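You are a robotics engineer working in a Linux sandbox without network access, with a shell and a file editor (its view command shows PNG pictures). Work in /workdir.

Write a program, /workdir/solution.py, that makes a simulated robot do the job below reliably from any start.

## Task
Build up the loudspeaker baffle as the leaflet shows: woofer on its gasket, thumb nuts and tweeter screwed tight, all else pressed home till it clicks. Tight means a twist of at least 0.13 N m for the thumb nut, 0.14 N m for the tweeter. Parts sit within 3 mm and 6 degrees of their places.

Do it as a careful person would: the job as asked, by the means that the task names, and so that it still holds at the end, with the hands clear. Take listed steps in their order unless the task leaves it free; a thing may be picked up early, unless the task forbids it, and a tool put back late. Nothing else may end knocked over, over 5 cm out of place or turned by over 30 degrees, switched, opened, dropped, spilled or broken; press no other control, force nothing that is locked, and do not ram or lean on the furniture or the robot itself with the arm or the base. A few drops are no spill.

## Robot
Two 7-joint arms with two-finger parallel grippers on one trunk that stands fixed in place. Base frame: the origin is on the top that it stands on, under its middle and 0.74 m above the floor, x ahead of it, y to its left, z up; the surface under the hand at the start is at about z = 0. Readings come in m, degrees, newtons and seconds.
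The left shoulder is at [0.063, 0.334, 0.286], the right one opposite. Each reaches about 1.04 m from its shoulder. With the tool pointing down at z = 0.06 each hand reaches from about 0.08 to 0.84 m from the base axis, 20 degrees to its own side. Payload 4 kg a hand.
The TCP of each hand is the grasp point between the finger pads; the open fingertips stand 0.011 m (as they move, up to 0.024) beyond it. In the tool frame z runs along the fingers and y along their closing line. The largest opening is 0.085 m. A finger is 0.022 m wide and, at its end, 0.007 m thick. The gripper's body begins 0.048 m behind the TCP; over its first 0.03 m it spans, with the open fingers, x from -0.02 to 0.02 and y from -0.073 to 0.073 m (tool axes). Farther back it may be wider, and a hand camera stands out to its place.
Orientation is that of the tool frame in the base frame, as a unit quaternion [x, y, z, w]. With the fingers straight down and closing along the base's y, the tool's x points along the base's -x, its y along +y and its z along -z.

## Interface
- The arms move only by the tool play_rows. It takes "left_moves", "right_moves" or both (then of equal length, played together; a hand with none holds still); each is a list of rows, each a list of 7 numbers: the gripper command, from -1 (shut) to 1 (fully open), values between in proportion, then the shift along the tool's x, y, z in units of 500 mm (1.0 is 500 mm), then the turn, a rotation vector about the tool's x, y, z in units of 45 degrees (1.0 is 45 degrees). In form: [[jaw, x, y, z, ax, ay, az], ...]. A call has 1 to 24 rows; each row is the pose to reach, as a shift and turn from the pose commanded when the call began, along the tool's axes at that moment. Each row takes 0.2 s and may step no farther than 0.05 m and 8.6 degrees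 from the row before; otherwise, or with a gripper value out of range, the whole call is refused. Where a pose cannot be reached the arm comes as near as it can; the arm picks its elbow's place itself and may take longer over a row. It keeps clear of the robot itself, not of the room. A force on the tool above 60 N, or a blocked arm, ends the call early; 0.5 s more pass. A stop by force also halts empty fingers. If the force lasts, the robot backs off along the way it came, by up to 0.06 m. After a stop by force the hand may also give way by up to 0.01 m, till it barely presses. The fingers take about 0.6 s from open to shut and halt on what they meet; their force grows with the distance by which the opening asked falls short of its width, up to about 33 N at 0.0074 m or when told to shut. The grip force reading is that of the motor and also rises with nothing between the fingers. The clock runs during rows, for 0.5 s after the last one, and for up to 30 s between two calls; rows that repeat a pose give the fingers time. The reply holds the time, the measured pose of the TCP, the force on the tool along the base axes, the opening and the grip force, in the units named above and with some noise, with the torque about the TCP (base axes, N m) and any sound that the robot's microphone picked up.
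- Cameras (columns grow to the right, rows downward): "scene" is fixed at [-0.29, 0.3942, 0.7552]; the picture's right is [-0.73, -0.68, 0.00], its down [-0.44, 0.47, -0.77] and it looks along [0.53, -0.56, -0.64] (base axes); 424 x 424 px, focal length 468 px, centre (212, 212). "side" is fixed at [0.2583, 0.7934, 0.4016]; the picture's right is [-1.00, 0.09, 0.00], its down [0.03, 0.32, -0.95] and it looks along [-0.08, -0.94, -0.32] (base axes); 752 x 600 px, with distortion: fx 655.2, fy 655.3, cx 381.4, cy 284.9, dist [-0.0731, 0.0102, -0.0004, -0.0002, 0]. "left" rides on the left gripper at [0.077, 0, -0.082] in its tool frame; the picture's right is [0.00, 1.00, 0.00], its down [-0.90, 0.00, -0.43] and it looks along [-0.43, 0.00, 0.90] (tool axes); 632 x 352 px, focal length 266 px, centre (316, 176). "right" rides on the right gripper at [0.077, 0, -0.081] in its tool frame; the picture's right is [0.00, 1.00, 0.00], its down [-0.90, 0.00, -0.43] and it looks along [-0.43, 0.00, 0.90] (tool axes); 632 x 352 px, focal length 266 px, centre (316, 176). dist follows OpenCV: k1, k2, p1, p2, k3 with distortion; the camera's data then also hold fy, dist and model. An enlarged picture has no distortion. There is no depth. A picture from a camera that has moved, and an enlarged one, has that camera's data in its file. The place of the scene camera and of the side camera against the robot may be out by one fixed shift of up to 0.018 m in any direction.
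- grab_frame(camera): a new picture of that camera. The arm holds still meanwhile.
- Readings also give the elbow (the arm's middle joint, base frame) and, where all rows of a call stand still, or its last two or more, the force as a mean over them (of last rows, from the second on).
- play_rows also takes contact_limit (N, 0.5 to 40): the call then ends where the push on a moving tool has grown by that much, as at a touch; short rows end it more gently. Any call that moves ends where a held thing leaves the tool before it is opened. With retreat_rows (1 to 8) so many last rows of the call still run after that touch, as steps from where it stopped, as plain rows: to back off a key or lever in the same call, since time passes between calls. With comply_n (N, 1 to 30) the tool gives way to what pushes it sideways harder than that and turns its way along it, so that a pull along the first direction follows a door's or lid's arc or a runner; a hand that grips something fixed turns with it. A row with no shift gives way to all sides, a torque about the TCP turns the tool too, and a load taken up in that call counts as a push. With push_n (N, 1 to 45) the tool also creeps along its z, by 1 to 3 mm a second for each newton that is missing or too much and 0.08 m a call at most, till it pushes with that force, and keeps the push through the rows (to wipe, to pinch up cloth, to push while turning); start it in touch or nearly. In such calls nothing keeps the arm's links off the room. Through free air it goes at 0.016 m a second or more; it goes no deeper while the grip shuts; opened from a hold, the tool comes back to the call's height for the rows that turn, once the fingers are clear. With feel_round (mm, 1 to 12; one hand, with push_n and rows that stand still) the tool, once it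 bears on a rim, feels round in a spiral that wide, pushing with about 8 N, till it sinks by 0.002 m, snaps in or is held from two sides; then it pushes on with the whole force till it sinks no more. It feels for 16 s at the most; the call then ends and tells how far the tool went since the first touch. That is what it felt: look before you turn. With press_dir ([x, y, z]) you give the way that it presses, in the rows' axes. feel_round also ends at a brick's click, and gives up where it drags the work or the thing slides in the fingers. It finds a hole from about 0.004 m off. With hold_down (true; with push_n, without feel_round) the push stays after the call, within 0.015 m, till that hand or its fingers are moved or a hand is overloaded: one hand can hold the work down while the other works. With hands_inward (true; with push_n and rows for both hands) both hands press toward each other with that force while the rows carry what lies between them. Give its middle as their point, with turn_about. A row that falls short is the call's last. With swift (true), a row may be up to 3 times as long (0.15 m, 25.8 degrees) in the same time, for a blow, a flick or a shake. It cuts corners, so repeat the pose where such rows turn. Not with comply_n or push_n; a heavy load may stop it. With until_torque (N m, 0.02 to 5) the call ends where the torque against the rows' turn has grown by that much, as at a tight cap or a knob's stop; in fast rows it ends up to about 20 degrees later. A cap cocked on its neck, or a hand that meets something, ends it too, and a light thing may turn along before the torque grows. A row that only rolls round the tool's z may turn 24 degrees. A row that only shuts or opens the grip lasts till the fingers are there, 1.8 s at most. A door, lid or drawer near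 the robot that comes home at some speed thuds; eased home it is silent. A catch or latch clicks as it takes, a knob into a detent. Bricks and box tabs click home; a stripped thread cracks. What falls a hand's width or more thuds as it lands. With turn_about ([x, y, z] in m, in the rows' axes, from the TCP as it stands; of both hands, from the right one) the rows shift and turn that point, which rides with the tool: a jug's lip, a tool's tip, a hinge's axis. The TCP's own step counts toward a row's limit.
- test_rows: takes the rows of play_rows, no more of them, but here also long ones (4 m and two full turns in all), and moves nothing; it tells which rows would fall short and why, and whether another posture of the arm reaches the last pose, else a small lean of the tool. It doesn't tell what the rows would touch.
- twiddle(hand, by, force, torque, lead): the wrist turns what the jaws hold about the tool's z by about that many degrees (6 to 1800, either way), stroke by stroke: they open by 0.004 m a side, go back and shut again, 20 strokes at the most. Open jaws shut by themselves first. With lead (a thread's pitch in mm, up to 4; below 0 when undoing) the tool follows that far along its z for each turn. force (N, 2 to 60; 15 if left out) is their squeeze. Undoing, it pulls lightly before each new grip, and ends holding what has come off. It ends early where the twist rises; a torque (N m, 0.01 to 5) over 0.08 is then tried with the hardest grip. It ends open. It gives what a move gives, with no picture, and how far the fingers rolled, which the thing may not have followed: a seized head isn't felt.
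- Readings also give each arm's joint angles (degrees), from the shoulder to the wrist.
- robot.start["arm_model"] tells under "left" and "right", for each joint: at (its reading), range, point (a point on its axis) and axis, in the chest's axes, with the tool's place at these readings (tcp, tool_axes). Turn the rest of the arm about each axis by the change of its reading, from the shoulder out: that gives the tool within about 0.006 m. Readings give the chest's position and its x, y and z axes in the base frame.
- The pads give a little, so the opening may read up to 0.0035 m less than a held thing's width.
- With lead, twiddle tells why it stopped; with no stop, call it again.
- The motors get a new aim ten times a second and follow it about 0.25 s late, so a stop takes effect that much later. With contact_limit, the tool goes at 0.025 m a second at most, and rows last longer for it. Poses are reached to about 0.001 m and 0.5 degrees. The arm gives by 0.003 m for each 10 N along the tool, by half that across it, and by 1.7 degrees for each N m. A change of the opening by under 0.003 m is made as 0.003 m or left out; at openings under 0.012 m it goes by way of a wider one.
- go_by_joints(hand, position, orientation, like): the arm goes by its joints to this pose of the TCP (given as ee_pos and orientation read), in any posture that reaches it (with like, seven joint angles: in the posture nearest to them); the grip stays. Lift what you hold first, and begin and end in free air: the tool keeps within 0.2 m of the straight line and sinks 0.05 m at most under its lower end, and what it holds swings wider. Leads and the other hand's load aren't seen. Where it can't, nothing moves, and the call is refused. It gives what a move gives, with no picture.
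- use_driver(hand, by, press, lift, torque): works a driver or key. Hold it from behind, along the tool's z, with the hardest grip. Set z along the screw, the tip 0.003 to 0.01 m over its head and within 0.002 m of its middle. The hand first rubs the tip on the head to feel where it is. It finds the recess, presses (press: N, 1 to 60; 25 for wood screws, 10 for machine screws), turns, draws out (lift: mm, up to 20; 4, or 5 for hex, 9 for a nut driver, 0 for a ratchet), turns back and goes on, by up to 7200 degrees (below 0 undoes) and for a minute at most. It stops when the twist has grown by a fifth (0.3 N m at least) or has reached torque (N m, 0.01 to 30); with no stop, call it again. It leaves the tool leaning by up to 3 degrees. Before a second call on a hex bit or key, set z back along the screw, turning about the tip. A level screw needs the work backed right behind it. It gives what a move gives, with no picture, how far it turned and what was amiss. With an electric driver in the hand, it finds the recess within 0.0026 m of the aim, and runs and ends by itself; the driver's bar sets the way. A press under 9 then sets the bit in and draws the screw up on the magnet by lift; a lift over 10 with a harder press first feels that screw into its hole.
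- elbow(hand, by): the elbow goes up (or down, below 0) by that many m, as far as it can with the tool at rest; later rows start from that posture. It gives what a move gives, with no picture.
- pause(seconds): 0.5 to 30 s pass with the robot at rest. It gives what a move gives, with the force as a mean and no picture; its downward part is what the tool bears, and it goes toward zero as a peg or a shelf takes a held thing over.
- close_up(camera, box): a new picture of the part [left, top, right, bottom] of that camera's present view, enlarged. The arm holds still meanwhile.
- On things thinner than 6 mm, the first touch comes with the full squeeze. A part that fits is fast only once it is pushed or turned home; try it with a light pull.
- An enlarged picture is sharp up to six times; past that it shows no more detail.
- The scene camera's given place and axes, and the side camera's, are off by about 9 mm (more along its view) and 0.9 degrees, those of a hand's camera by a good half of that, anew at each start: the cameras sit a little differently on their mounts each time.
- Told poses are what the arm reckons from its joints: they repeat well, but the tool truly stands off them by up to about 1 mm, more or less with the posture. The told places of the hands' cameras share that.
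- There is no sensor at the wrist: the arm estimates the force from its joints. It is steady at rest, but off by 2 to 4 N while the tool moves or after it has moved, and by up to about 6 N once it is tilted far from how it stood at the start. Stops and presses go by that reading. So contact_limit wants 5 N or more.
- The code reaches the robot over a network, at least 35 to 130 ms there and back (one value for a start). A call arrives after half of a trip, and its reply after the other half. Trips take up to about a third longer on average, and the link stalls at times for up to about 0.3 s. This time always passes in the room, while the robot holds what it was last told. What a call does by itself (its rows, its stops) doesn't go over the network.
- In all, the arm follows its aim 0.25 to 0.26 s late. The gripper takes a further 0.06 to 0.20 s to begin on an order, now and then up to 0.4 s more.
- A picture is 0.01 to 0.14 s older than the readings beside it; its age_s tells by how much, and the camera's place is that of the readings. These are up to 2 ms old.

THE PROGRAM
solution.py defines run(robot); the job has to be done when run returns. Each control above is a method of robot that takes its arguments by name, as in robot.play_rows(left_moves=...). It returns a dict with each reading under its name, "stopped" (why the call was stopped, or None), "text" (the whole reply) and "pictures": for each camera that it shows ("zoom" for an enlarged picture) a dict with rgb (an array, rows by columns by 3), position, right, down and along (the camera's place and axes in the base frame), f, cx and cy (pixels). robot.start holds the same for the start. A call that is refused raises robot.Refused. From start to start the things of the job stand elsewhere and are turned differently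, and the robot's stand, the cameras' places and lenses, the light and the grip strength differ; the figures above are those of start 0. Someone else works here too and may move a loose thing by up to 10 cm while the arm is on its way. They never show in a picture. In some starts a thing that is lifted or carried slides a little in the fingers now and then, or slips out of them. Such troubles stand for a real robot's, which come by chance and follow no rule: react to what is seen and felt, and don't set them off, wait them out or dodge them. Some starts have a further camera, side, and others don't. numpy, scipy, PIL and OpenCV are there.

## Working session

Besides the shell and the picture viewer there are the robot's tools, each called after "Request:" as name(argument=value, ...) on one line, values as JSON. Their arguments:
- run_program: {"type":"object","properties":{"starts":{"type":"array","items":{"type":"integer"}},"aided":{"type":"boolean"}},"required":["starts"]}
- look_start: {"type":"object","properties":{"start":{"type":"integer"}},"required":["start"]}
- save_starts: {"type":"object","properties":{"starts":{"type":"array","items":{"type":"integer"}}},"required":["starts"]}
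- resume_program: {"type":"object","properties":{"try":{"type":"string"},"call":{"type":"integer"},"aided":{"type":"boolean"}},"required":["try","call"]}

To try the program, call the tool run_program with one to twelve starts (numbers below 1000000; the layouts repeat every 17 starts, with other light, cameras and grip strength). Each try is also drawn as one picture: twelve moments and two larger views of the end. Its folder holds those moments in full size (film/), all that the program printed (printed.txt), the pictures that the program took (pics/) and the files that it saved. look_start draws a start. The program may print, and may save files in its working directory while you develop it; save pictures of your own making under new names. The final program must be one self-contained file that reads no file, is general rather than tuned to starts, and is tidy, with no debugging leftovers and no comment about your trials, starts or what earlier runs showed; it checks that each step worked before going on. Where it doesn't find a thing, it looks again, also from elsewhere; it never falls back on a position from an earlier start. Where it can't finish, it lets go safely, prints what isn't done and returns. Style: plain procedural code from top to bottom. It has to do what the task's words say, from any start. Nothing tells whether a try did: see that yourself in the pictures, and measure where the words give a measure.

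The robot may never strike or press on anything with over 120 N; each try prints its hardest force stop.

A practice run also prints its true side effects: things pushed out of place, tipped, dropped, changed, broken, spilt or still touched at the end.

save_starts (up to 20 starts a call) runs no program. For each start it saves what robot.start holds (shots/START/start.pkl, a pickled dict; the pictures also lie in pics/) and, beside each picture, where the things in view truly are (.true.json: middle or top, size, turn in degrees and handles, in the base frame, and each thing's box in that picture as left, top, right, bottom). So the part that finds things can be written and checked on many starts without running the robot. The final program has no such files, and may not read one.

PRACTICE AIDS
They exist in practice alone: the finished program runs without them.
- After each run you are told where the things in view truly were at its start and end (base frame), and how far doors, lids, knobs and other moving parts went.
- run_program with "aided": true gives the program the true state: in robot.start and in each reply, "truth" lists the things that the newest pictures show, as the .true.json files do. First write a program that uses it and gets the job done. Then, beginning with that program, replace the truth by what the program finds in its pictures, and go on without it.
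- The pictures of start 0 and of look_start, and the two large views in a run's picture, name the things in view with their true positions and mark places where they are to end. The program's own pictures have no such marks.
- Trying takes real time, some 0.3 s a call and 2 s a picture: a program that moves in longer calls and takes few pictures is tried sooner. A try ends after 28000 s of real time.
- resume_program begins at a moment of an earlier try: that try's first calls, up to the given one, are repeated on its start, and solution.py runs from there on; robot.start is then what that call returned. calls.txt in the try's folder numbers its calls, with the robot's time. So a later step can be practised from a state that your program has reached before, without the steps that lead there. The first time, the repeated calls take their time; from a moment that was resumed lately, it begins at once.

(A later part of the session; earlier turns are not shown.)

View /workdir/pics/a.png

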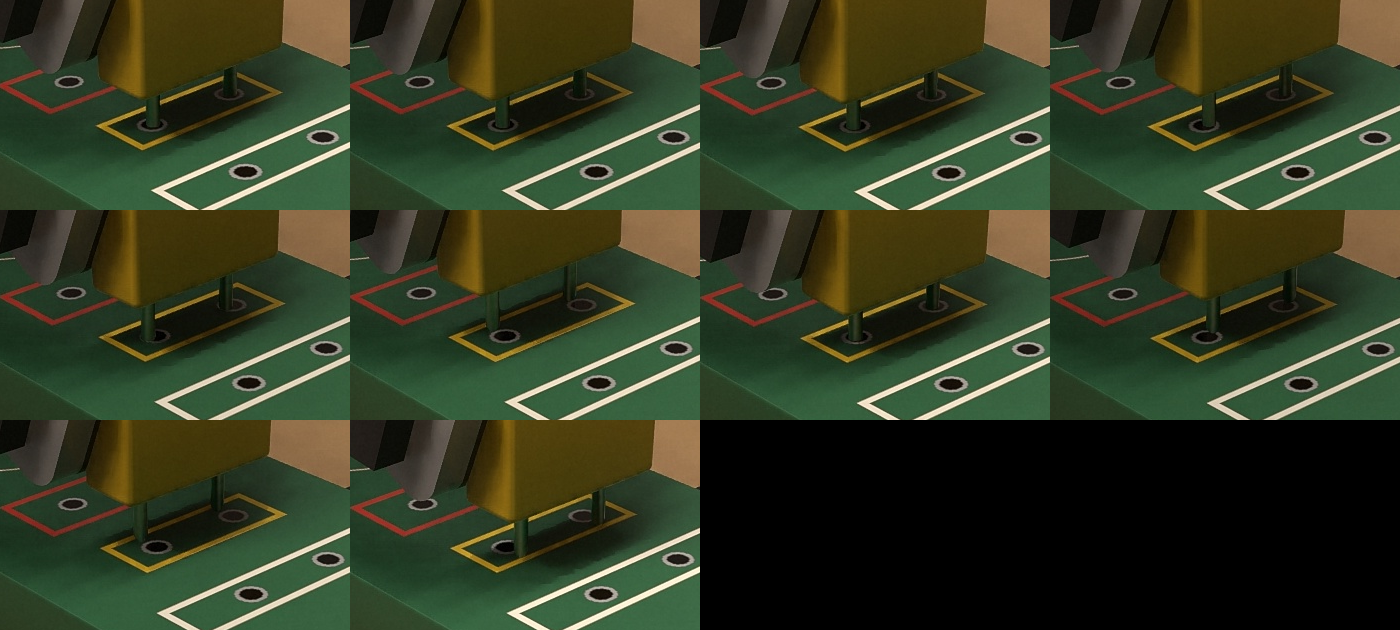

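```bash
cd /workdir && grep -h "twiddle" runs/00[789]_start*/log.txt | sed 's/j=\[[^]]*\]//' | cut -c1-330 | awk 'NR<=4 || /2.3/' | head -14; grep -h -B12 -A8 "lead': 2.3" runs/009_start3/log.txt | sed 's/j=\[[^]]*\]//' | cut -c1-200 | head -40
```

```text
82 twiddle l  {'by': 1800, 'force': 15, 'torque': 0.2, 'lead': 1.0} t=183.1 p=[346.8, 30.8, 56.1] F=[-0.2, -1.2, 0.2] w=26.0  fingers rolled: 1010.0 | strokes: 6
84 twiddle l  {'by': 1800, 'force': 15, 'torque': 0.2, 'lead': 1.0} t=253.1 p=[346.9, 32.0, 55.0] F=[-0.4, -0.5, 0.4] w=25.6  fingers rolled: 900.0 | strokes: 6
86 twiddle l  {'by': 1800, 'force': 15, 'torque': 0.2, 'lead': 1.0} t=290.7 p=[347.3, 32.0, 54.1] F=[-1.0, -0.7, -1.0] w=26.0  fingers rolled: 303.0 | strokes: 4 | stopped: the twist at the wrist rose to the torque asked for
121 twiddle l  {'by': 1800, 'force': 15, 'torque': 0.2, 'lead': 1.0} t=396.0 p=[435.8, -67.8, 55.2] F=[-0.8, 0.7, 1.1] w=26.0  fingers rolled: 990.0 | strokes: 6
62 twiddle l  {'by': 1800, 'force': 15, 'torque': 0.2, 'lead': 0.8} t=257.4 p=[273.7, 89.3, 54.2] F=[0.1, 0.7, -1.6] w=24.9  fingers rolled: 336.0 | strokes: 4 | stopped: the twist at the wrist rose to the torque asked for
```

```bash
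cd /workdir && grep -B14 -A1 "fingers did not get" runs/011_start2/log.txt | sed 's/j=\[[^]]*\]//' | cut -c1-200; grep -h -E "heard" runs/011_start*/log.txt | sed 's/j=\[[^]]*\]//' | cut -c1-220 | head -20
```

```text
693 rows r 9 {'contact_limit': 5} t=1024.6 p=[173.5, -490.4, 22.5] F=[2.4, 0.0, 0.9] w=26.9  stopped in row 8 (right hand): the force on the tool changed by as much as was asked; the commanded pose no
694 rows r 1  t=1025.5 p=[173.5, -490.4, 22.6] F=[2.6, -0.2, 0.4] w=42.8 
695 rows r 4  t=1026.9 p=[173.6, -490.3, 65.9] F=[2.6, -0.9, -2.4] w=42.8 
696 test_rows r 20   every row is in reach
PLAN treble capacitor r final 17.6 40 -50 [183.0, -467.0, 5.0]
697 test_rows r 6   every row is in reach
698 rows r 6  t=1029.3 p=[174.4, -487.7, 71.6] F=[1.6, 0.6, -1.5] w=85.1 
699 close_up r  {'box': [233, 175, 379, 257]}  
   fit treble capacitor 0.48 moved [-0.1, -0.1, -0.0] [0.0, -0.0, -0.2] at [183.4, -466.9, 5.0]
   fit treble capacitor 0.67 moved [0.0, -0.3, -0.0] [-0.0, 0.0, 0.1] at [184.4, -466.1, 5.0]
700 rows r 1  t=1030.8 p=[174.5, -487.7, 71.5] F=[1.6, 0.6, -1.7] w=43.2 
701 rows r 3  t=1032.0 p=[175.5, -487.1, 62.8] F=[2.4, -0.6, 0.1] w=43.2 
702 rows r 3 {'contact_limit': 7} t=1034.0 p=[175.2, -486.8, 26.4] F=[1.5, 0.5, -0.5] w=43.2 
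703 rows r 1  t=1035.2 p=[175.2, -486.8, 26.5] F=[1.5, 0.5, -0.5] w=0.0 
TROUBLE the fingers did not get the part
704 rows r 1  t=1036.4 p=[175.2, -486.8, 26.5] F=[1.6, 0.3, -0.6] w=43.2 
79 rows l 11 {'contact_limit': 20} t=112.7 p=[385.7, -217.2, 54.0] F=[-0.4, 3.2, 17.8] w=0.0  heard: snap
71 rows r 11 {'contact_limit': 20} t=98.3 p=[375.2, -407.9, 54.7] F=[-0.7, 0.4, 0.5] w=0.0  heard: snap | stopped in row 11 (right hand): the force on the tool changed by as much as was asked; the commanded pose now lies
92 rows l 11 {'contact_limit': 20} t=131.7 p=[323.7, -158.5, 53.8] F=[-3.3, 5.3, 19.4] w=0.0  heard: snap
74 rows l 15 {'contact_limit': 30} t=103.4 p=[373.9, -208.8, 54.0] F=[-4.7, 11.0, 34.3] w=0.0  heard: snap
```

```bash
cd /workdir && grep -l "STEP 6" runs/*/log.txt; for f in $(grep -l "STEP 6" runs/00*/log.txt); do echo $f; awk '/=== STEP 6/{f=1} /=== STEP 7/{f=0} f' $f | sed 's/j=\[[^]]*\]//' | grep -vE "test_rows|close_up" | tail -22 | cut -c1-210; done
```

```text
runs/007_start0/log.txt
runs/009_start0/log.txt
runs/009_start3/log.txt
runs/013_start0/log.txt
runs/007_start0/log.txt
=== STEP 6 tweeter
PLAN tweeter right True -0.9
FAILED "solution.py", line 652, in park
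    travel(job, hand, parking(hand))
    ~~~~~~^^^^^^^^^^^^^^^^^^^^^^^^^^
  File "solution.py", line 632, in travel
    require(tools and reachable(job, hand, tools), "no way leads there")
    ~~~~~~~^^^^^^^^^^^^^^^^^^^^^^^^^^^^^^^^^^^^^^^^^^^^^^^^^^^^^^^^^^^^^
  File "solution.py", line 536, in require
    raise RuntimeError(what)
RuntimeError: no way leads there

141 rows l 1  t=523.2 p=[437.1, -67.0, 217.1] F=[-0.1, -0.2, 0.5] w=56.7 
142 rows l 4  t=524.6 p=[436.5, -67.4, 278.0] F=[-0.3, -1.7, 0.7] w=56.7 
143 rows r 1  t=525.7 p=[358.3, -533.1, 420.5] F=[-0.2, -0.5, -1.6] w=85.3 
144 rows r 4  t=527.1 p=[358.2, -532.6, 480.7] F=[-0.5, 0.6, -1.1] w=85.3 
runs/009_start0/log.txt
73 rows r 3  t=108.8 p=[386.6, -127.5, 60.6] F=[-0.6, -0.4, -2.3] w=52.1 
   fit tweeter 0.63 moved [0.1, 0.1, -0.2] [0.0, -0.2, -0.0] at [386.8, -127.9, 24.3]
   fit tweeter 0.74 moved [-0.3, 0.0, -0.2] [0.0, -0.7, 0.0] at [386.6, -127.6, 25.2]
   fit baffle 0.57 moved [0.6, -1.4, 0.0] [0.0, 0.0, -0.1] at [388.8, -99.6, 0.0]
   fit baffle 0.60 moved [-0.2, -0.7, 0.1] [0.0, 0.0, -0.3] at [389.1, -99.9, 0.1]
75 rows r 3  t=110.6 p=[387.6, -129.9, 59.6] F=[-0.3, -0.1, -3.4] w=52.1 
   fit tweeter 0.73 moved [-0.0, -0.0, 0.0] [0.0, -0.0, 0.0] at [387.6, -129.6, 24.2]
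   fit tweeter 0.49 moved [-0.7, 0.1, 0.5] [-0.0, -1.5, 0.0] at [386.3, -126.8, 25.8]
   fit baffle 0.62 moved [0.4, -0.4, 0.1] [0.0, 0.0, -0.1] at [389.3, -99.9, 0.1]
   fit baffle 0.62 moved [0.5, -0.5, 0.1] [0.0, 0.0, -0.3] at [389.4, -100.0, 0.1]
77 rows r 3  t=112.3 p=[387.7, -130.6, 56.0] F=[-0.9, -1.3, -3.1] w=52.1 
LEFT tweeter [-0.1 -0.5 14.5]
78 rows r 2 {'contact_limit': 6} t=113.8 p=[388.2, -130.4, 46.4] F=[0.1, -0.4, -1.0] w=52.1 stopped in row 2 (right hand): the force on the tool changed by as much as was asked; the commanded pose now lies on t
LEFT tweeter [ 0.4 -0.3  4.9]
79 twiddle r  {'by': 1800, 'force': 15, 'torque': 0.2, 'lead': 3.0} t=170.3 p=[389.4, -130.7, 44.0] F=[-0.8, 0.2, -0.2] w=64.9  fingers rolled: 709.0 | strokes: 6 | stopped: the twist at the wrist rose to the t
LEFT tweeter [ 1.6 -0.6  2.5]
80 rows r 1  t=171.6 p=[389.4, -130.6, 44.0] F=[-0.8, 0.2, -0.2] w=67.6 
81 rows r 4  t=173.0 p=[388.8, -130.6, 88.8] F=[0.0, -0.2, -1.8] w=67.6 
82 grab_frame r    
   fit baffle 0.80 moved [0.4, -0.1, 0.0] [0.0, 0.0, -0.3] at [389.8, -100.0, 0.2]
   fit baffle 0.80 moved [0.4, -0.1, 0.0] [0.0, 0.0, -0.3] at [389.8, -100.0, 0.2]
   fit tweeter 0.68 moved [-0.1, -0.1, 1.4] [0.0, 0.0, 0.0] at [388.1, -129.9, 7.4]
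runs/009_start3/log.txt
74 rows r 1  t=275.2 p=[544.1, -315.5, 83.5] F=[1.3, -1.5, 0.1] w=67.2 
75 rows r 2  t=276.1 p=[544.2, -315.2, 74.1] F=[0.3, -0.4, 1.4] w=67.2 
76 rows r 3 {'contact_limit': 7} t=278.1 p=[544.4, -315.4, 38.2] F=[3.9, 0.1, -0.3] w=67.2 
77 rows r 1  t=279.6 p=[544.3, -315.4, 38.3] F=[3.1, 0.1, -0.2] w=52.1 
78 rows r 4  t=281.0 p=[544.6, -315.4, 83.0] F=[2.1, -0.2, -2.8] w=52.1 
80 rows r 20  t=285.6 p=[320.4, -65.5, 65.5] F=[2.2, -0.9, -0.2] w=51.5  
81 rows r 1  t=286.4 p=[320.7, -65.8, 65.7] F=[2.1, -1.1, 0.0] w=51.5 
82 rows r 3  t=287.5 p=[320.4, -66.7, 62.0] F=[0.7, 0.1, -0.3] w=51.5 
   fit tweeter 0.74 moved [-0.3, 0.1, 0.1] [-0.0, 0.4, -0.0] at [321.8, -68.0, 23.5]
   fit tweeter 0.75 moved [0.3, 0.1, -1.8] [-0.0, 0.2, -0.0] at [322.6, -68.7, 22.6]
   fit baffle 0.85 moved [-0.1, -0.1, 0.1] [0.0, 0.0, -0.0] at [321.4, -37.6, 0.1]
84 rows r 3  t=289.0 p=[320.3, -66.6, 58.6] F=[1.6, 0.4, 0.4] w=51.5 
LEFT tweeter [ 0.4 -0.4 14. ]
85 rows r 2 {'contact_limit': 6} t=290.4 p=[320.4, -66.7, 48.8] F=[1.5, -0.4, 1.3] w=51.5 stopped in row 2 (right hand): the force on the tool changed by as much as was asked; the commanded pose now lies on the
LEFT tweeter [ 0.5 -0.5  4.2]
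86 twiddle r  {'by': 1800, 'force': 15, 'torque': 0.2, 'lead': 3.0} t=302.9 p=[320.6, -66.9, 48.7] F=[0.1, -0.6, 1.3] w=64.7  fingers rolled: 2.0 | strokes: 2 | stopped: the twist at the wrist rose to the torqu
LEFT tweeter [ 0.7 -0.7  4.1]
87 rows r 1  t=303.7 p=[320.6, -66.9, 48.7] F=[0.2, -0.6, 1.2] w=68.0 
88 rows r 4  t=305.1 p=[320.3, -66.4, 94.1] F=[0.7, -2.1, -1.5] w=68.0 
89 grab_frame r    
   fit baffle 0.90 moved [-0.3, 0.1, 0.1] [0.0, 0.0, -0.2] at [321.2, -37.6, 0.2]
   fit tweeter 0.49 moved [0.2, 0.1, 1.8] [0.0, 0.0, -0.0] at [321.3, -67.6, 7.8]
```

```bash
cd /workdir; wc -l src/*.py tools/*.py; cat src/10_geometry.py src/20_parts.py
```

```text
    77 src/10_geometry.py
   171 src/20_parts.py
   173 src/30_edges.py
   156 src/40_room.py
   152 src/50_move.py
   131 src/60_plan.py
   152 src/70_look.py
   219 src/75_find.py
   289 src/80_work.py
    18 src/90_run.py
    65 src/95_debug.py
    57 src/96_exp.py
    41 src/96_map.py
    23 src/97_survey.py
    19 src/98_pos.py
    21 src/99_test.py
    14 tools/build.py
    24 tools/lg.py
    29 tools/maps.py
    68 tools/off.py
    22 tools/plantest.py
    10 tools/sheet.py
    11 tools/summ.py
    16 tools/sv.py
    18 tools/truthjob.py
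    13 tools/truthjob2.py
    37 tools/xlib.py
  2026 total
import cv2
import numpy as np
from scipy.spatial.transform import Rotation

MM = 0.001
X, Y, Z = np.eye(3)


# ---------------------------------------------------------------- poses (4 x 4 matrices)

def pose(position=(0, 0, 0), turn=None):
    """A pose from a position and a rotation matrix."""
    out = np.eye(4)
    out[:3, 3] = position
    if turn is not None:
        out[:3, :3] = turn
    return out


def shift(x, y, z):
    return pose((x, y, z))


def spin(axis, degrees):
    return pose(turn=Rotation.from_rotvec(np.radians(degrees) * np.asarray(axis, float)).as_matrix())


def inverse(T):
    return np.linalg.inv(T)


def apply(T, points):
    return np.asarray(points) @ T[:3, :3].T + T[:3, 3]


def unit(v):
    v = np.asarray(v, float)
    return v / np.maximum(np.linalg.norm(v, axis=-1, keepdims=True), 1e-12)


def axes(z, x):
    """The rotation whose z is given and whose x is nearest to the given x."""
    z = unit(z)
    x = unit(x - z * np.dot(x, z))
    return np.column_stack([x, np.cross(z, x), z])


def nudge(step):
    """A pose from a shift (m) and a rotation vector (radians)."""
    return pose(step[:3], cv2.Rodrigues(np.asarray(step[3:], float))[0])


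def difference(A, B):
    """The shift and rotation vector that lead from A to B, in A's axes."""
    D = inverse(A) @ B
    return np.concatenate([D[:3, 3], Rotation.from_matrix(D[:3, :3]).as_rotvec()])


def apart(A, B):
    """Distance (m) and angle (degrees) between two poses."""
    d = difference(A, B)
    return np.linalg.norm(d[:3]), np.degrees(np.linalg.norm(d[3:]))


def heading(v):
    return np.degrees(np.arctan2(v[1], v[0]))


def wrap(degrees, period=360):
    return (degrees + period / 2) % period - period / 2


def grid(*spans):
    """All combinations of values from -reach to reach, for spans given as (reach, step)."""
    values = [np.arange(-round(reach / step), round(reach / step) + 1) * step for reach, step in spans]
    return np.stack(np.meshgrid(*values, indexing="ij"), -1).reshape(-1, len(spans))


# ---------------------------------------------------------------- the parts (given in mm, z up as assembled)

def box(x0, x1, y0, y1, z0, z1):
    return "box", np.array([x0 + x1, y0 + y1, z0 + z1]) * MM / 2, np.array([x1 - x0, y1 - y0, z1 - z0]) * MM / 2


def drum(radius, z0, z1, x=0, y=0):
    return "drum", np.array([x, y, (z0 + z1) / 2]) * MM, np.array([radius, radius, (z1 - z0) / 2]) * MM


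def ring(radius, z, x=0, y=0):
    return np.array([x, y, z]) * MM, radius * MM


def line(a, b):
    return np.array(a) * MM, np.array(b) * MM


def loop(*corners):
    return [line(a, b) for a, b in zip(corners, corners[1:] + corners[:1])]


def at(x, y, z):
    return shift(x * MM, y * MM, z * MM)


def hold(width, half, low, high, frame=np.eye(4), fenced=False):
    """Where the pads may lie: they close along the frame's y, on a face from -half to half and from low to high.

    On a fenced face they may not reach beyond low.
    """
    x, z = np.meshgrid(np.linspace(-half, half, 5), np.linspace(low, high, 15))
    return dict(frame=frame, width=width * MM, face=np.column_stack([x.ravel(), z.ravel()]) * MM,
                fences=[(np.eye(4), low * MM)] if fenced else [])


GREY = [(-1.5, 0.25), (0.05, 0.3), (-0.19, -0.02)]


def leaded(length, thickness, height, tint):
    middle, half = at(0, 0, height / 2), thickness / 2 - 0.5
    return dict(tint=tint, solids=[box(-length / 2, length / 2, -thickness / 2, thickness / 2, 0, height),
                                   drum(0.6, -7.5, 0, -7.5), drum(0.6, -7.5, 0, 7.5)], rounding=0.8 * MM,
                holds=[hold(length, half, 0, height, spin(Z, 90))],
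                spares=[hold(length, half, 0, height / 2, middle @ spin(Z, 90) @ spin(Y, a), True) for a in (0, 180)]
                + [hold(height, half, 9, length / 2, middle @ spin(Z, 90) @ spin(X, a), True) for a in (90, -90)],
                turn=180, leans=range(-60, 61, 5), floor=-1 * MM, entry=7.5 * MM, seat=1.5 * MM, top=height * MM,
                rests=[spin(X, 90)])


def coil(radius):
    return dict(tint=GREY, solids=[drum(radius, 0, 2), drum(radius, 18, 20)], bulk=[drum(radius - 1.5, 2, 18)],
                rings=[ring(3.25, 20)], holds=[hold(2 * radius, 2, 0, 20)],
                turn=15, leans=range(-45, 46, 15), floor=1.5 * MM, entry=13.5 * MM, seat=1.5 * MM, top=20 * MM, rests=[np.eye(4)])


EARS = [(x, y) for x in (-47.4, 47.4) for y in (-47.4, 47.4)]

# solids have edges that a picture shows; bulk only hides things and is in the way; rings and lines are further edges.
# turn: the part is the same after so many degrees.  leans: how the tool may lean against its z when fitting it.
# floor: how low the fingertips may reach on it.  entry: how far over its place it first meets what takes it.
# rests: how it lies on a bench, the handiest way first.
KINDS = {
    "mat": dict(
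        solids=[box(-114, 36, -323, -273, 0, 17)], turn=360, rests=[np.eye(4)],
        lines=loop((166, 353, 0), (166, -353, 0), (-166, -353, 0), (-166, 353, 0))),
    "leaflet": dict(
        solids=[], body=[box(-5, 200, -217, 217, -10, 335)], turn=360, rests=[spin(Y, 33)],
        lines=loop((0, -57, 11), (0, -184, 11), (0, -184, 73), (0, -57, 73))
        + loop((0, 210, 0), (0, -210, 0), (0, -210, 320), (0, 210, 320))),
    "baffle": dict(
        tint=[(-0.5, 1), (0.1, 0.7), (-0.9, -0.1)],
        solids=[box(-160, 160, -90, 90, 0, 18), drum(4, 18, 28, 136, 72), drum(2.7, 18, 28, 136, -72),
                *(drum(2.5, 18, 35, x - 80, y) for x, y in EARS)],
        rings=[ring(44.6, 18, -80), ring(19.2, 18, 30), ring(15.1, 18, 30, 64), ring(15.1, 18, 30, -64)],
        turn=360, rests=[np.eye(4)]),
    "stand": dict(solids=[box(-67, 67, -8, 8, 0, 8), box(-8, 8, -67, 67, 0, 8)], turn=90, rests=[np.eye(4)]),
    "gasket": dict(
        tint=[(-0.7, 0.1), (0.26, 0.6), (-0.4, -0.1)],
        solids=[], bulk=[], rings=[ring(63, 3), ring(47, 3)], body=[drum(63, 0, 3)],
        holds=[hold(16, 8, 0, 3, at(0, 55, 0)), hold(16, 8, 0, 3, at(0, 55, 0) @ spin(Z, 180))],
        turn=15, leans=[0], floor=-1 * MM, entry=17 * MM, seat=0, rests=[np.eye(4)]),
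    "woofer": dict(
        tint=GREY,
        solids=[drum(60, 0, 3), drum(28, 36, 50.5), *(drum(9, 0, 3, x, y) for x, y in EARS)],
        bulk=[drum(40, 3, 11), drum(32, 11, 21), drum(24, 21, 36), drum(26.5, 50, 52)],
        rings=[ring(26.5, 52), ring(47, 3), *(ring(3, 3, x, y) for x, y in EARS)],
        holds=[hold(56, 2, 36, 50, spin(Z, a)) for a in (0, 30, 60)],
        turn=90, leans=[0], floor=32 * MM, entry=14 * MM, seat=0, rests=[np.eye(4)]),
    "nut": dict(
        tint=[(-1, 1.3), (-0.05, 0.7), (-2.5, -0.4)],
        solids=[drum(8.3, 1, 13)], rings=[ring(7.5, 14), ring(2.7, 14)], bulk=[drum(7.5, 0, 14)],
        holds=[hold(16.5, 1.5, 1, 13)], turn=15, leans=range(-45, 46, 15), floor=5 * MM, entry=11 * MM, seat=4.7 * MM, pitch=0.8, rests=[np.eye(4)]),
    "tweeter": dict(
        tint=GREY,
        solids=[drum(18.8, 0, 12), drum(25.7, 12, 28), drum(16.2, 28, 36)],
        holds=[hold(51.5, 2, 12, 28)], turn=15, leans=range(-45, 46, 15), floor=15 * MM, entry=12 * MM, seat=4.5 * MM, pitch=2.3, rests=[np.eye(4)]),
    "board": dict(
        tint=[(-0.7, 0.4), (-0.8, -0.08), (-0.6, -0.15)],
        solids=[box(-28, 28, -80, 80, 0, 12), drum(3, 12, 25.5, -3, 52), drum(3, 12, 25.5, -3, -50.7)],
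        rings=[ring(4.5, 12, 18, 72), ring(3.16, 12, 18, -72),
               *(ring(2.2, 12, x, y) for x in (-7.5, 7.5) for y in (21, 1.8, -17.4))],
        holds=[hold(56, 11, 0, 12, spin(Z, a)) for a in (90, -90)],
        turn=360, leans=range(-30, 31, 15), floor=3 * MM, entry=10 * MM, seat=1.5 * MM, top=12 * MM, rests=[np.eye(4)]),
    "treble capacitor": leaded(27, 10, 20, [(0.1, 0.9), (0.15, 0.5), (-2.5, -0.5)]),
    "bass capacitor": leaded(32, 13, 25, [(-1.3, 0.3), (0.6, 2), (-0.4, 0.05)]),
    "resistor": leaded(40, 9, 16, [(0.35, 1.4), (0.02, 0.24), (-0.19, 0)]),
    "large coil": coil(19),
    "small coil": coil(14.5),
    "tube": dict(
        tint=GREY,
        solids=[drum(15, 0, 80), drum(18, 12, 15)], rings=[ring(13, 0), ring(13, 80)],
        holds=[hold(30, 2, 48, 76)], spares=[hold(30, 2, 18, 44, fenced=True)], cant=16, turn=15, leans=range(-60, 61, 15), floor=40 * MM, entry=12 * MM, seat=1.5 * MM, top=80 * MM, span=21 * MM,
        rests=[np.eye(4), spin(Y, 92.7)]),
}

# The leaflet's steps: the part, what takes it, its place there, and how it is made fast.
STEPS = [
    ("gasket", "baffle", at(-80, 0, 18), "lay"),
    ("woofer", "baffle", at(-80, 0, 21), "lay"),
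    *(("nut", "baffle", at(x - 80, y, 24), "screw") for x, y in (EARS[0], EARS[3], EARS[1], EARS[2])),
    ("tweeter", "baffle", at(30, 0, 6), "screw"),
    ("board", "baffle", at(118, 0, 18), "press"),
    ("treble capacitor", "board", at(0, 1.8, 12), "press"),
    ("bass capacitor", "board", at(0, -17.4, 12), "press"),
    ("resistor", "board", at(0, 21, 12), "press"),
    ("large coil", "board", at(-3, -50.7, 12), "press"),
    ("small coil", "board", at(-3, 52, 12), "press"),
    ("tube", "baffle", at(30, 64, 6), "press"),
    ("tube", "baffle", at(30, -64, 6), "press"),
]

# What must not be touched, with some air round it: the robot's own posts (base frame), the room (the mat's frame).
POSTS = [drum(62, 0, 340, 60, 330), drum(62, 0, 340, 60, -330), drum(54, 0, 90), box(-120, 88, -33, 33, 78, 120),
         box(-150, 10, -25, 25, 100, 600)]
FURNITURE = [box(420, 500, -900, 900, 0, 900), box(335, 500, -900, 900, 385, 1200),
             box(-175, 122, -560, -394, 0, 28), drum(29, 0, 136, 85, -424), box(-75, 38, -450, -406, 0, 80),
             drum(12, 0, 45, -130, -428), box(-140, 125, -560, -464, 0, 136), box(-200, 200, -900, -540, 0, 140),
             box(165, 420, -900, -475, 0, 300), box(-170, 170, 480, 900, 0, 70), box(165, 420, 480, 900, 0, 300)]


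def masses(kind):
    """The solids of a kind of part that hide what lies behind them."""
    return kind["solids"] + kind.get("bulk", [])


def body(kind):
    """The solids of a kind of part that a hand has to keep clear of."""
    return kind.get("body") or masses(kind)


def skin(solids, step=6 * MM):
    """Points spread over the solids' sides."""
    points = []
    for shape, middle, half in solids:
        x, y, z = (np.linspace(-h, h, int(2 * h / step) + 2) for h in half)
        if shape == "drum":
            rim = ring_points(np.zeros(3), half[0], step)[0]
        else:
            rim = np.array([(a, b, 0) for a in x for b in y if abs(a) == half[0] or abs(b) == half[1]])
        points += [middle + rim + height * Z for height in z]
    return np.concatenate(points)


def resting(kind, rest):
    """The part's pose when it lies in that way with its middle over the origin."""
    points = apply(rest, skin(body(kind)))
    middle = (points.min(0) + points.max(0)) / 2
    return shift(-middle[0], -middle[1], -points[:, 2].min()) @ rest
```

```bash
cd /workdir; cat src/80_work.py src/90_run.py
```

```text
# ---------------------------------------------------------------- taking a part and setting it down

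def note_exit(job, hand, gap, away):
    """Before the hand goes into a tight place, note how it gets out: the opening, the direction and the height."""
    job["exit"][hand] = gap, away, job["aim"][hand][2, 3]


def back_out(job, hand):
    _, away, height = job["exit"].pop(hand)
    goal = pose(away * max(height - job["aim"][hand][2, 3], 0) / away[2]) @ job["aim"][hand]
    require(not straight(job, hand, goal, 0.02)["stopped"], "the hand was stopped as it drew back")
    if not near(tool_pose(job, hand), goal, 3 * MM, 2):
        settle(job, hand, goal)


def let_go(job, hand):
    set_jaws(job, hand, job["exit"][hand][0])
    job["load"] = None
    back_out(job, hand)


def holds(job, load):
    return -4.5 * MM < opening(job, load["hand"]) - load["width"] < 2 * MM


def forget(job, thing, place):
    """The thing is not where it was thought to be; it has to be looked for round that place."""
    job["things"] = [t for t in job["things"] if t is not thing]
    job["hint"] = np.array([place[0], place[1], 0])


def workable(job, thing, plan):
    """Whether there are clear ways for a plan, and the arm says that it can go them."""
    hand, grip, kind = plan["hand"], plan["grip"], KINDS[thing["name"]]
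    grasp, end = plan["start"] @ grip, plan["end"] @ grip
    above, over = pose(plan["taking"][1]) @ grasp, raised(end, kind["entry"] + 10 * MM)
    there = way_to(job, hand, job["aim"][hand], above)
    onward = there and way_to(job, hand, above, over, dict(thing=thing, held=inverse(grip)), plan["width"])
    if not onward:
        return False
    park(job, other(hand))
    return reachable(job, hand, sample(there, 10) + [grasp, above] + sample(onward, 10) + [end, pose(plan["leaving"][1]) @ end])


def choose(job, name, goal, failed):
    """The loose part of that name that is easiest to bring to the goal, and the plan for it."""
    loose = [t for t in named(job, name) if not t["host"]]
    require(loose, "no %s is to be seen" % name)
    options = [(plan["cost"] + 4 * sum(near(plan["start"] @ plan["grip"], T, 0.03, 20) for T in failed), t, plan)
               for t in loose for plan in plans_for(job, t, goal)]
    options.sort(key=lambda option: option[0])
    for again in (False, True):
        for _, thing, plan in options[:25]:
            if workable(job, thing, plan):
                return thing, plan
        for hand in SHOULDERS:
            park(job, hand)
    require(False, "no way to take the " + name)


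def take(job, thing, plan):
    """Pick the thing up; it is the job's load from then on."""
    hand, (gap, away) = plan["hand"], plan["taking"]
    thing["pose"] = plan["start"]
    job["jaw"][hand] = 1.0
    travel(job, hand, pose(away) @ thing["pose"] @ plan["grip"])
    if not locate(job, hand, thing):
        forget(job, thing, thing["pose"][:3, 3])
        require(False, "the part is not where it was")
    goal = thing["pose"] @ plan["grip"]
    note_exit(job, hand, gap, away)
    set_jaws(job, hand, gap)
    settle(job, hand, pose(0.8 * away) @ goal)
    require(not straight(job, hand, goal, contact_limit=7)["stopped"], "the fingers met something")
    set_jaws(job, hand, 0)
    held = inverse(tool_pose(job, hand)) @ thing["pose"]
    held[1, 3] = inverse(plan["grip"])[1, 3]
    job["load"] = dict(plan, thing=thing, held=held, start=thing["pose"])
    require(holds(job, job["load"]), "the fingers did not get the part")
    back_out(job, hand)


def set_down(job, end, ground, leaving):
    """Lay the load on the bench, in the given pose."""
    load = job["load"]
    hand, thing, (gap, away) = load["hand"], load["thing"], leaving
    travel(job, hand, pose(away) @ end @ inverse(load["held"]), load)
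    note_exit(job, hand, gap, away)
    try:
        see_load(job, close_up(job, hand, apply(pose(away) @ end, skin(body(KINDS[thing["name"]]))), 20 * MM), load)
    except RuntimeError:
        require(holds(job, load), "the part has left the fingers")
    goal = end @ inverse(load["held"])
    if not straight(job, hand, raised(goal, 6 * MM), contact_limit=6)["stopped"]:
        straight(job, hand, raised(goal, -2 * MM), 1 * MM, contact_limit=5)
    thing.update(pose=end, ground=ground)
    let_go(job, hand)


def recover(job):
    """After a broken-off attempt, get back to empty hands in free air."""
    load = job["load"]
    if load and holds(job, load):
        if load["hand"] in job["exit"]:
            back_out(job, load["hand"])
        set_down(job, load["start"], load["thing"]["ground"], load["taking"])
    elif load:
        forget(job, load["thing"], tool_pose(job, load["hand"])[:3, 3])
        job["load"] = None
    for hand in list(job["exit"]):
        let_go(job, hand)


# ---------------------------------------------------------------- fitting a part

def line_up(job, host, place):
    """Hold the load just over its place, by sight; the tool's pose with the part right home."""
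    load = job["load"]
    hand, kind = load["hand"], KINDS[load["thing"]["name"]]
    points = skin(body(kind))
    goal = host["pose"] @ place @ inverse(load["held"])
    for _ in range(3):
        settle(job, hand, raised(goal, kind["entry"] + 6 * MM))
        view = close_up(job, hand, np.concatenate([apply(T, points) for T in (
            tool_pose(job, hand) @ load["held"], host["pose"] @ place)]), 25 * MM)
        see_load(job, view, load)
        job["baffle_lost"] = not see_host(job, view, host, place)
        require(not job["baffle_lost"], "its place is not seen")
        before, goal = goal, host["pose"] @ place @ inverse(load["held"])
        if near(before, goal, 1.5 * MM, 1.5):
            break
    return goal


def lower(job, hand, goal, kind):
    """Lower the load gently; how far over the goal it comes to bear."""
    settle(job, hand, raised(goal, kind["entry"] + 2 * MM))
    straight(job, hand, raised(goal, -1 * MM), (kind["entry"] + 3 * MM) / 18, contact_limit=5)
    return tool_pose(job, hand)[2, 3] - goal[2, 3]


def feel_in(job, hand, goal, kind):
    """Lower the load till it sits in its place, feeling round for the way in; False if it does not."""
    if lower(job, hand, goal, kind) > kind["seat"] + 2.5 * MM:
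        tool = job["aim"][hand]
        play(job, hand, [tool] * 4, push_n=10, press_dir=(-tool[2, :3]).tolist(), feel_round=3)
    return tool_pose(job, hand)[2, 3] - goal[2, 3] < kind["seat"] + 2.5 * MM


def set_in(job, host, place):
    """Bring the load to its place and let go of it there."""
    load = job["load"]
    hand, thing = load["hand"], load["thing"]
    kind = KINDS[thing["name"]]
    place = place @ spin(Z, heading((inverse(host["pose"] @ place) @ load["end"])[:2, 0]))
    travel(job, hand, raised(load["end"], kind["entry"] + 10 * MM) @ inverse(load["held"]), load)
    note_exit(job, hand, load["leaving"][0], Z)
    for _ in range(3):
        if feel_in(job, hand, line_up(job, host, place), kind):
            job["exit"][hand] = *load["leaving"], job["aim"][hand][2, 3] + load["leaving"][1][2]
            thing.update(pose=raised(host["pose"] @ place, kind["seat"]), host=host)
            return let_go(job, hand)
    require(False, "the part does not go in")


def stand_over(job, thing, tool, width):
    """Bring a hand upright over the thing, in any turn of the given tool pose; the hand."""
    tools = np.array([tool @ spin(Z, angle) for angle in range(0, 360, 15)])
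    options = []
    for hand in SHOULDERS:
        costs, gaps, _ = ease(hand, tools, width, obstacles(job, thing))
        options += [(cost + np.dot(apart(job["aim"][hand], T), (3, 0.003)), hand, gap, raised(T, BACK))
                    for cost, gap, T in zip(costs, gaps, tools) if np.isfinite(cost)]
    for _, hand, gap, above in sorted(options, key=lambda option: option[0])[:30]:
        way = way_to(job, hand, job["aim"][hand], above)
        if way:
            park(job, other(hand))
            if reachable(job, hand, sample(way, 20) + [raised(above, -BACK)]):
                job["jaw"][hand] = 1.0
                travel(job, hand, above)
                note_exit(job, hand, gap, Z)
                return hand
    require(False, "no way to get over the " + thing["name"])


def check_in_place(job, hand, thing, host, place):
    """How high the thing stands over its place; one that is not there counts as loose again."""
    offset = see_in_place(job, hand, thing, host, place)
    if offset is None or np.linalg.norm(offset[:2]) > 2.5 * MM:
        forget(job, thing, thing["pose"][:3, 3])
        require(False, "the part is not on its place")
    return offset[2]


def over_middle(job, hand, thing, height):
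    """The tool's pose, turned as it is now, upright and at a height over the thing's origin."""
    return pose(apply(thing["pose"], height * Z), axes(-Z, job["aim"][hand][:3, 0]))


def press_home(job, thing, host, place):
    """Press on the part's top with the fingertips till it clicks."""
    kind = KINDS[thing["name"]]
    span = kind.get("span", 0)
    height = kind["top"] + fingertip(span)
    hand = stand_over(job, thing, thing["pose"] @ shift(0, 0, height) @ DOWN, span)
    check_in_place(job, hand, thing, host, place)
    touch = over_middle(job, hand, thing, height)
    set_jaws(job, hand, span)
    straight(job, hand, raised(touch, 0.8 * BACK))
    straight(job, hand, raised(touch, -3 * MM), 2 * MM, contact_limit=5)
    require(tool_pose(job, hand)[2, 3] < touch[2, 3] + 3 * MM, "the part stands too high to be pressed")
    for force in (20, 30, 40):
        if job["clicks"]:
            break
        straight(job, hand, raised(job["aim"][hand], -(force / 3 + 3) * MM), 1 * MM, contact_limit=force)
    back_out(job, hand)
    require(job["clicks"], "the part does not click home")
    thing["pose"] = raised(thing["pose"], (host["pose"] @ place)[2, 3] - thing["pose"][2, 3])


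def twiddle(job, hand, **arguments):
    reply = command(job, "twiddle", hand=hand, force=15, **arguments)
    job["aim"][hand] = tool_pose(job, hand)
    return reply


def screw_tight(job, thing, host, place):
    """Turn the part down its thread till it is tight."""
    kind = KINDS[thing["name"]]
    grip = kind["holds"][0]
    height = kind["floor"] + 2 * MM + fingertip(grip["width"])
    hand = stand_over(job, thing, thing["pose"] @ shift(0, 0, height) @ DOWN, grip["width"])
    check_in_place(job, hand, thing, host, place)
    goal = over_middle(job, hand, thing, height)
    set_jaws(job, hand, job["exit"][hand][0])
    settle(job, hand, raised(goal, 0.8 * BACK))
    require(not straight(job, hand, goal, contact_limit=7)["stopped"], "the fingers met something")
    tight = False
    for _ in range(5):
        tight = tight or "twist" in twiddle(job, hand, by=1800, torque=0.2, lead=kind["pitch"])["text"]
    let_go(job, hand)
    set_jaws(job, hand, WIDEST)
    left = check_in_place(job, hand, thing, host, place)
    thing["pose"] = raised(thing["pose"], (host["pose"] @ place)[2, 3] + left - thing["pose"][2, 3])
    require(tight and left < 2 * MM, "the part is not down on its seat")


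def attempt_step(job, name, host, place, how, failed):
    """Do what is still to be done of a step."""
    if job["baffle_lost"]:
        find_baffle(job)
        job["baffle_lost"] = False
    if missing(job) and job["hint"] is not None:
        hint, job["hint"] = job["hint"], None
        find_parts(job, hint)
    there = [t for t in named(job, name) if t["host"] and apart(t["pose"], host["pose"] @ place)[0] < 0.015]
    for _ in range(0 if there else 4):
        thing, plan = choose(job, name, host["pose"] @ place, failed)
        failed.append(plan["start"] @ plan["grip"])
        take(job, thing, plan)
        if plan["final"]:
            job["clicks"] = 0
            set_in(job, host, place)
            there = [thing]
            break
        set_down(job, plan["end"], 0, plan["leaving"])
    require(there, "the part cannot be taken the right way")
    if how == "screw":
        screw_tight(job, there[0], host, place)
    elif how == "press":
        press_home(job, there[0], host, place)
    else:
        hand = min(SHOULDERS, key=lambda h: apart(job["aim"][h], there[0]["pose"])[0])
        set_jaws(job, hand, WIDEST)
        require(check_in_place(job, hand, there[0], host, place) < 2.5 * MM, "the part is not down on its seat")


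def do_step(job, name, host, place, how):
    """Try a step till it is done; None then, else what stood in the way."""
    failed, trouble = [], None
    for _ in range(8):
        try:
            recover(job)
            return attempt_step(job, name, named(job, host)[0], place, how, failed)
        except (RuntimeError, job["robot"].Refused) as error:
            trouble = str(error)
    return trouble


# ---------------------------------------------------------------- the job

def get_ready(job):
    for hand in ("right", "left"):
        straighten(job, hand, parking(hand))
        calibrate(job, hand)
    find_baffle(job)
    find_leaflet(job)
    find_parts(job)


def new_job(robot):
    job = dict(robot=robot, reading=robot.start, jaw=dict(left=1.0, right=1.0), mount={}, lens={}, things=[], exit={},
               load=None, hint=None, baffle_lost=False, clicks=0)
    job["aim"] = {hand: tool_pose(job, hand) for hand in SHOULDERS}
    return job
```

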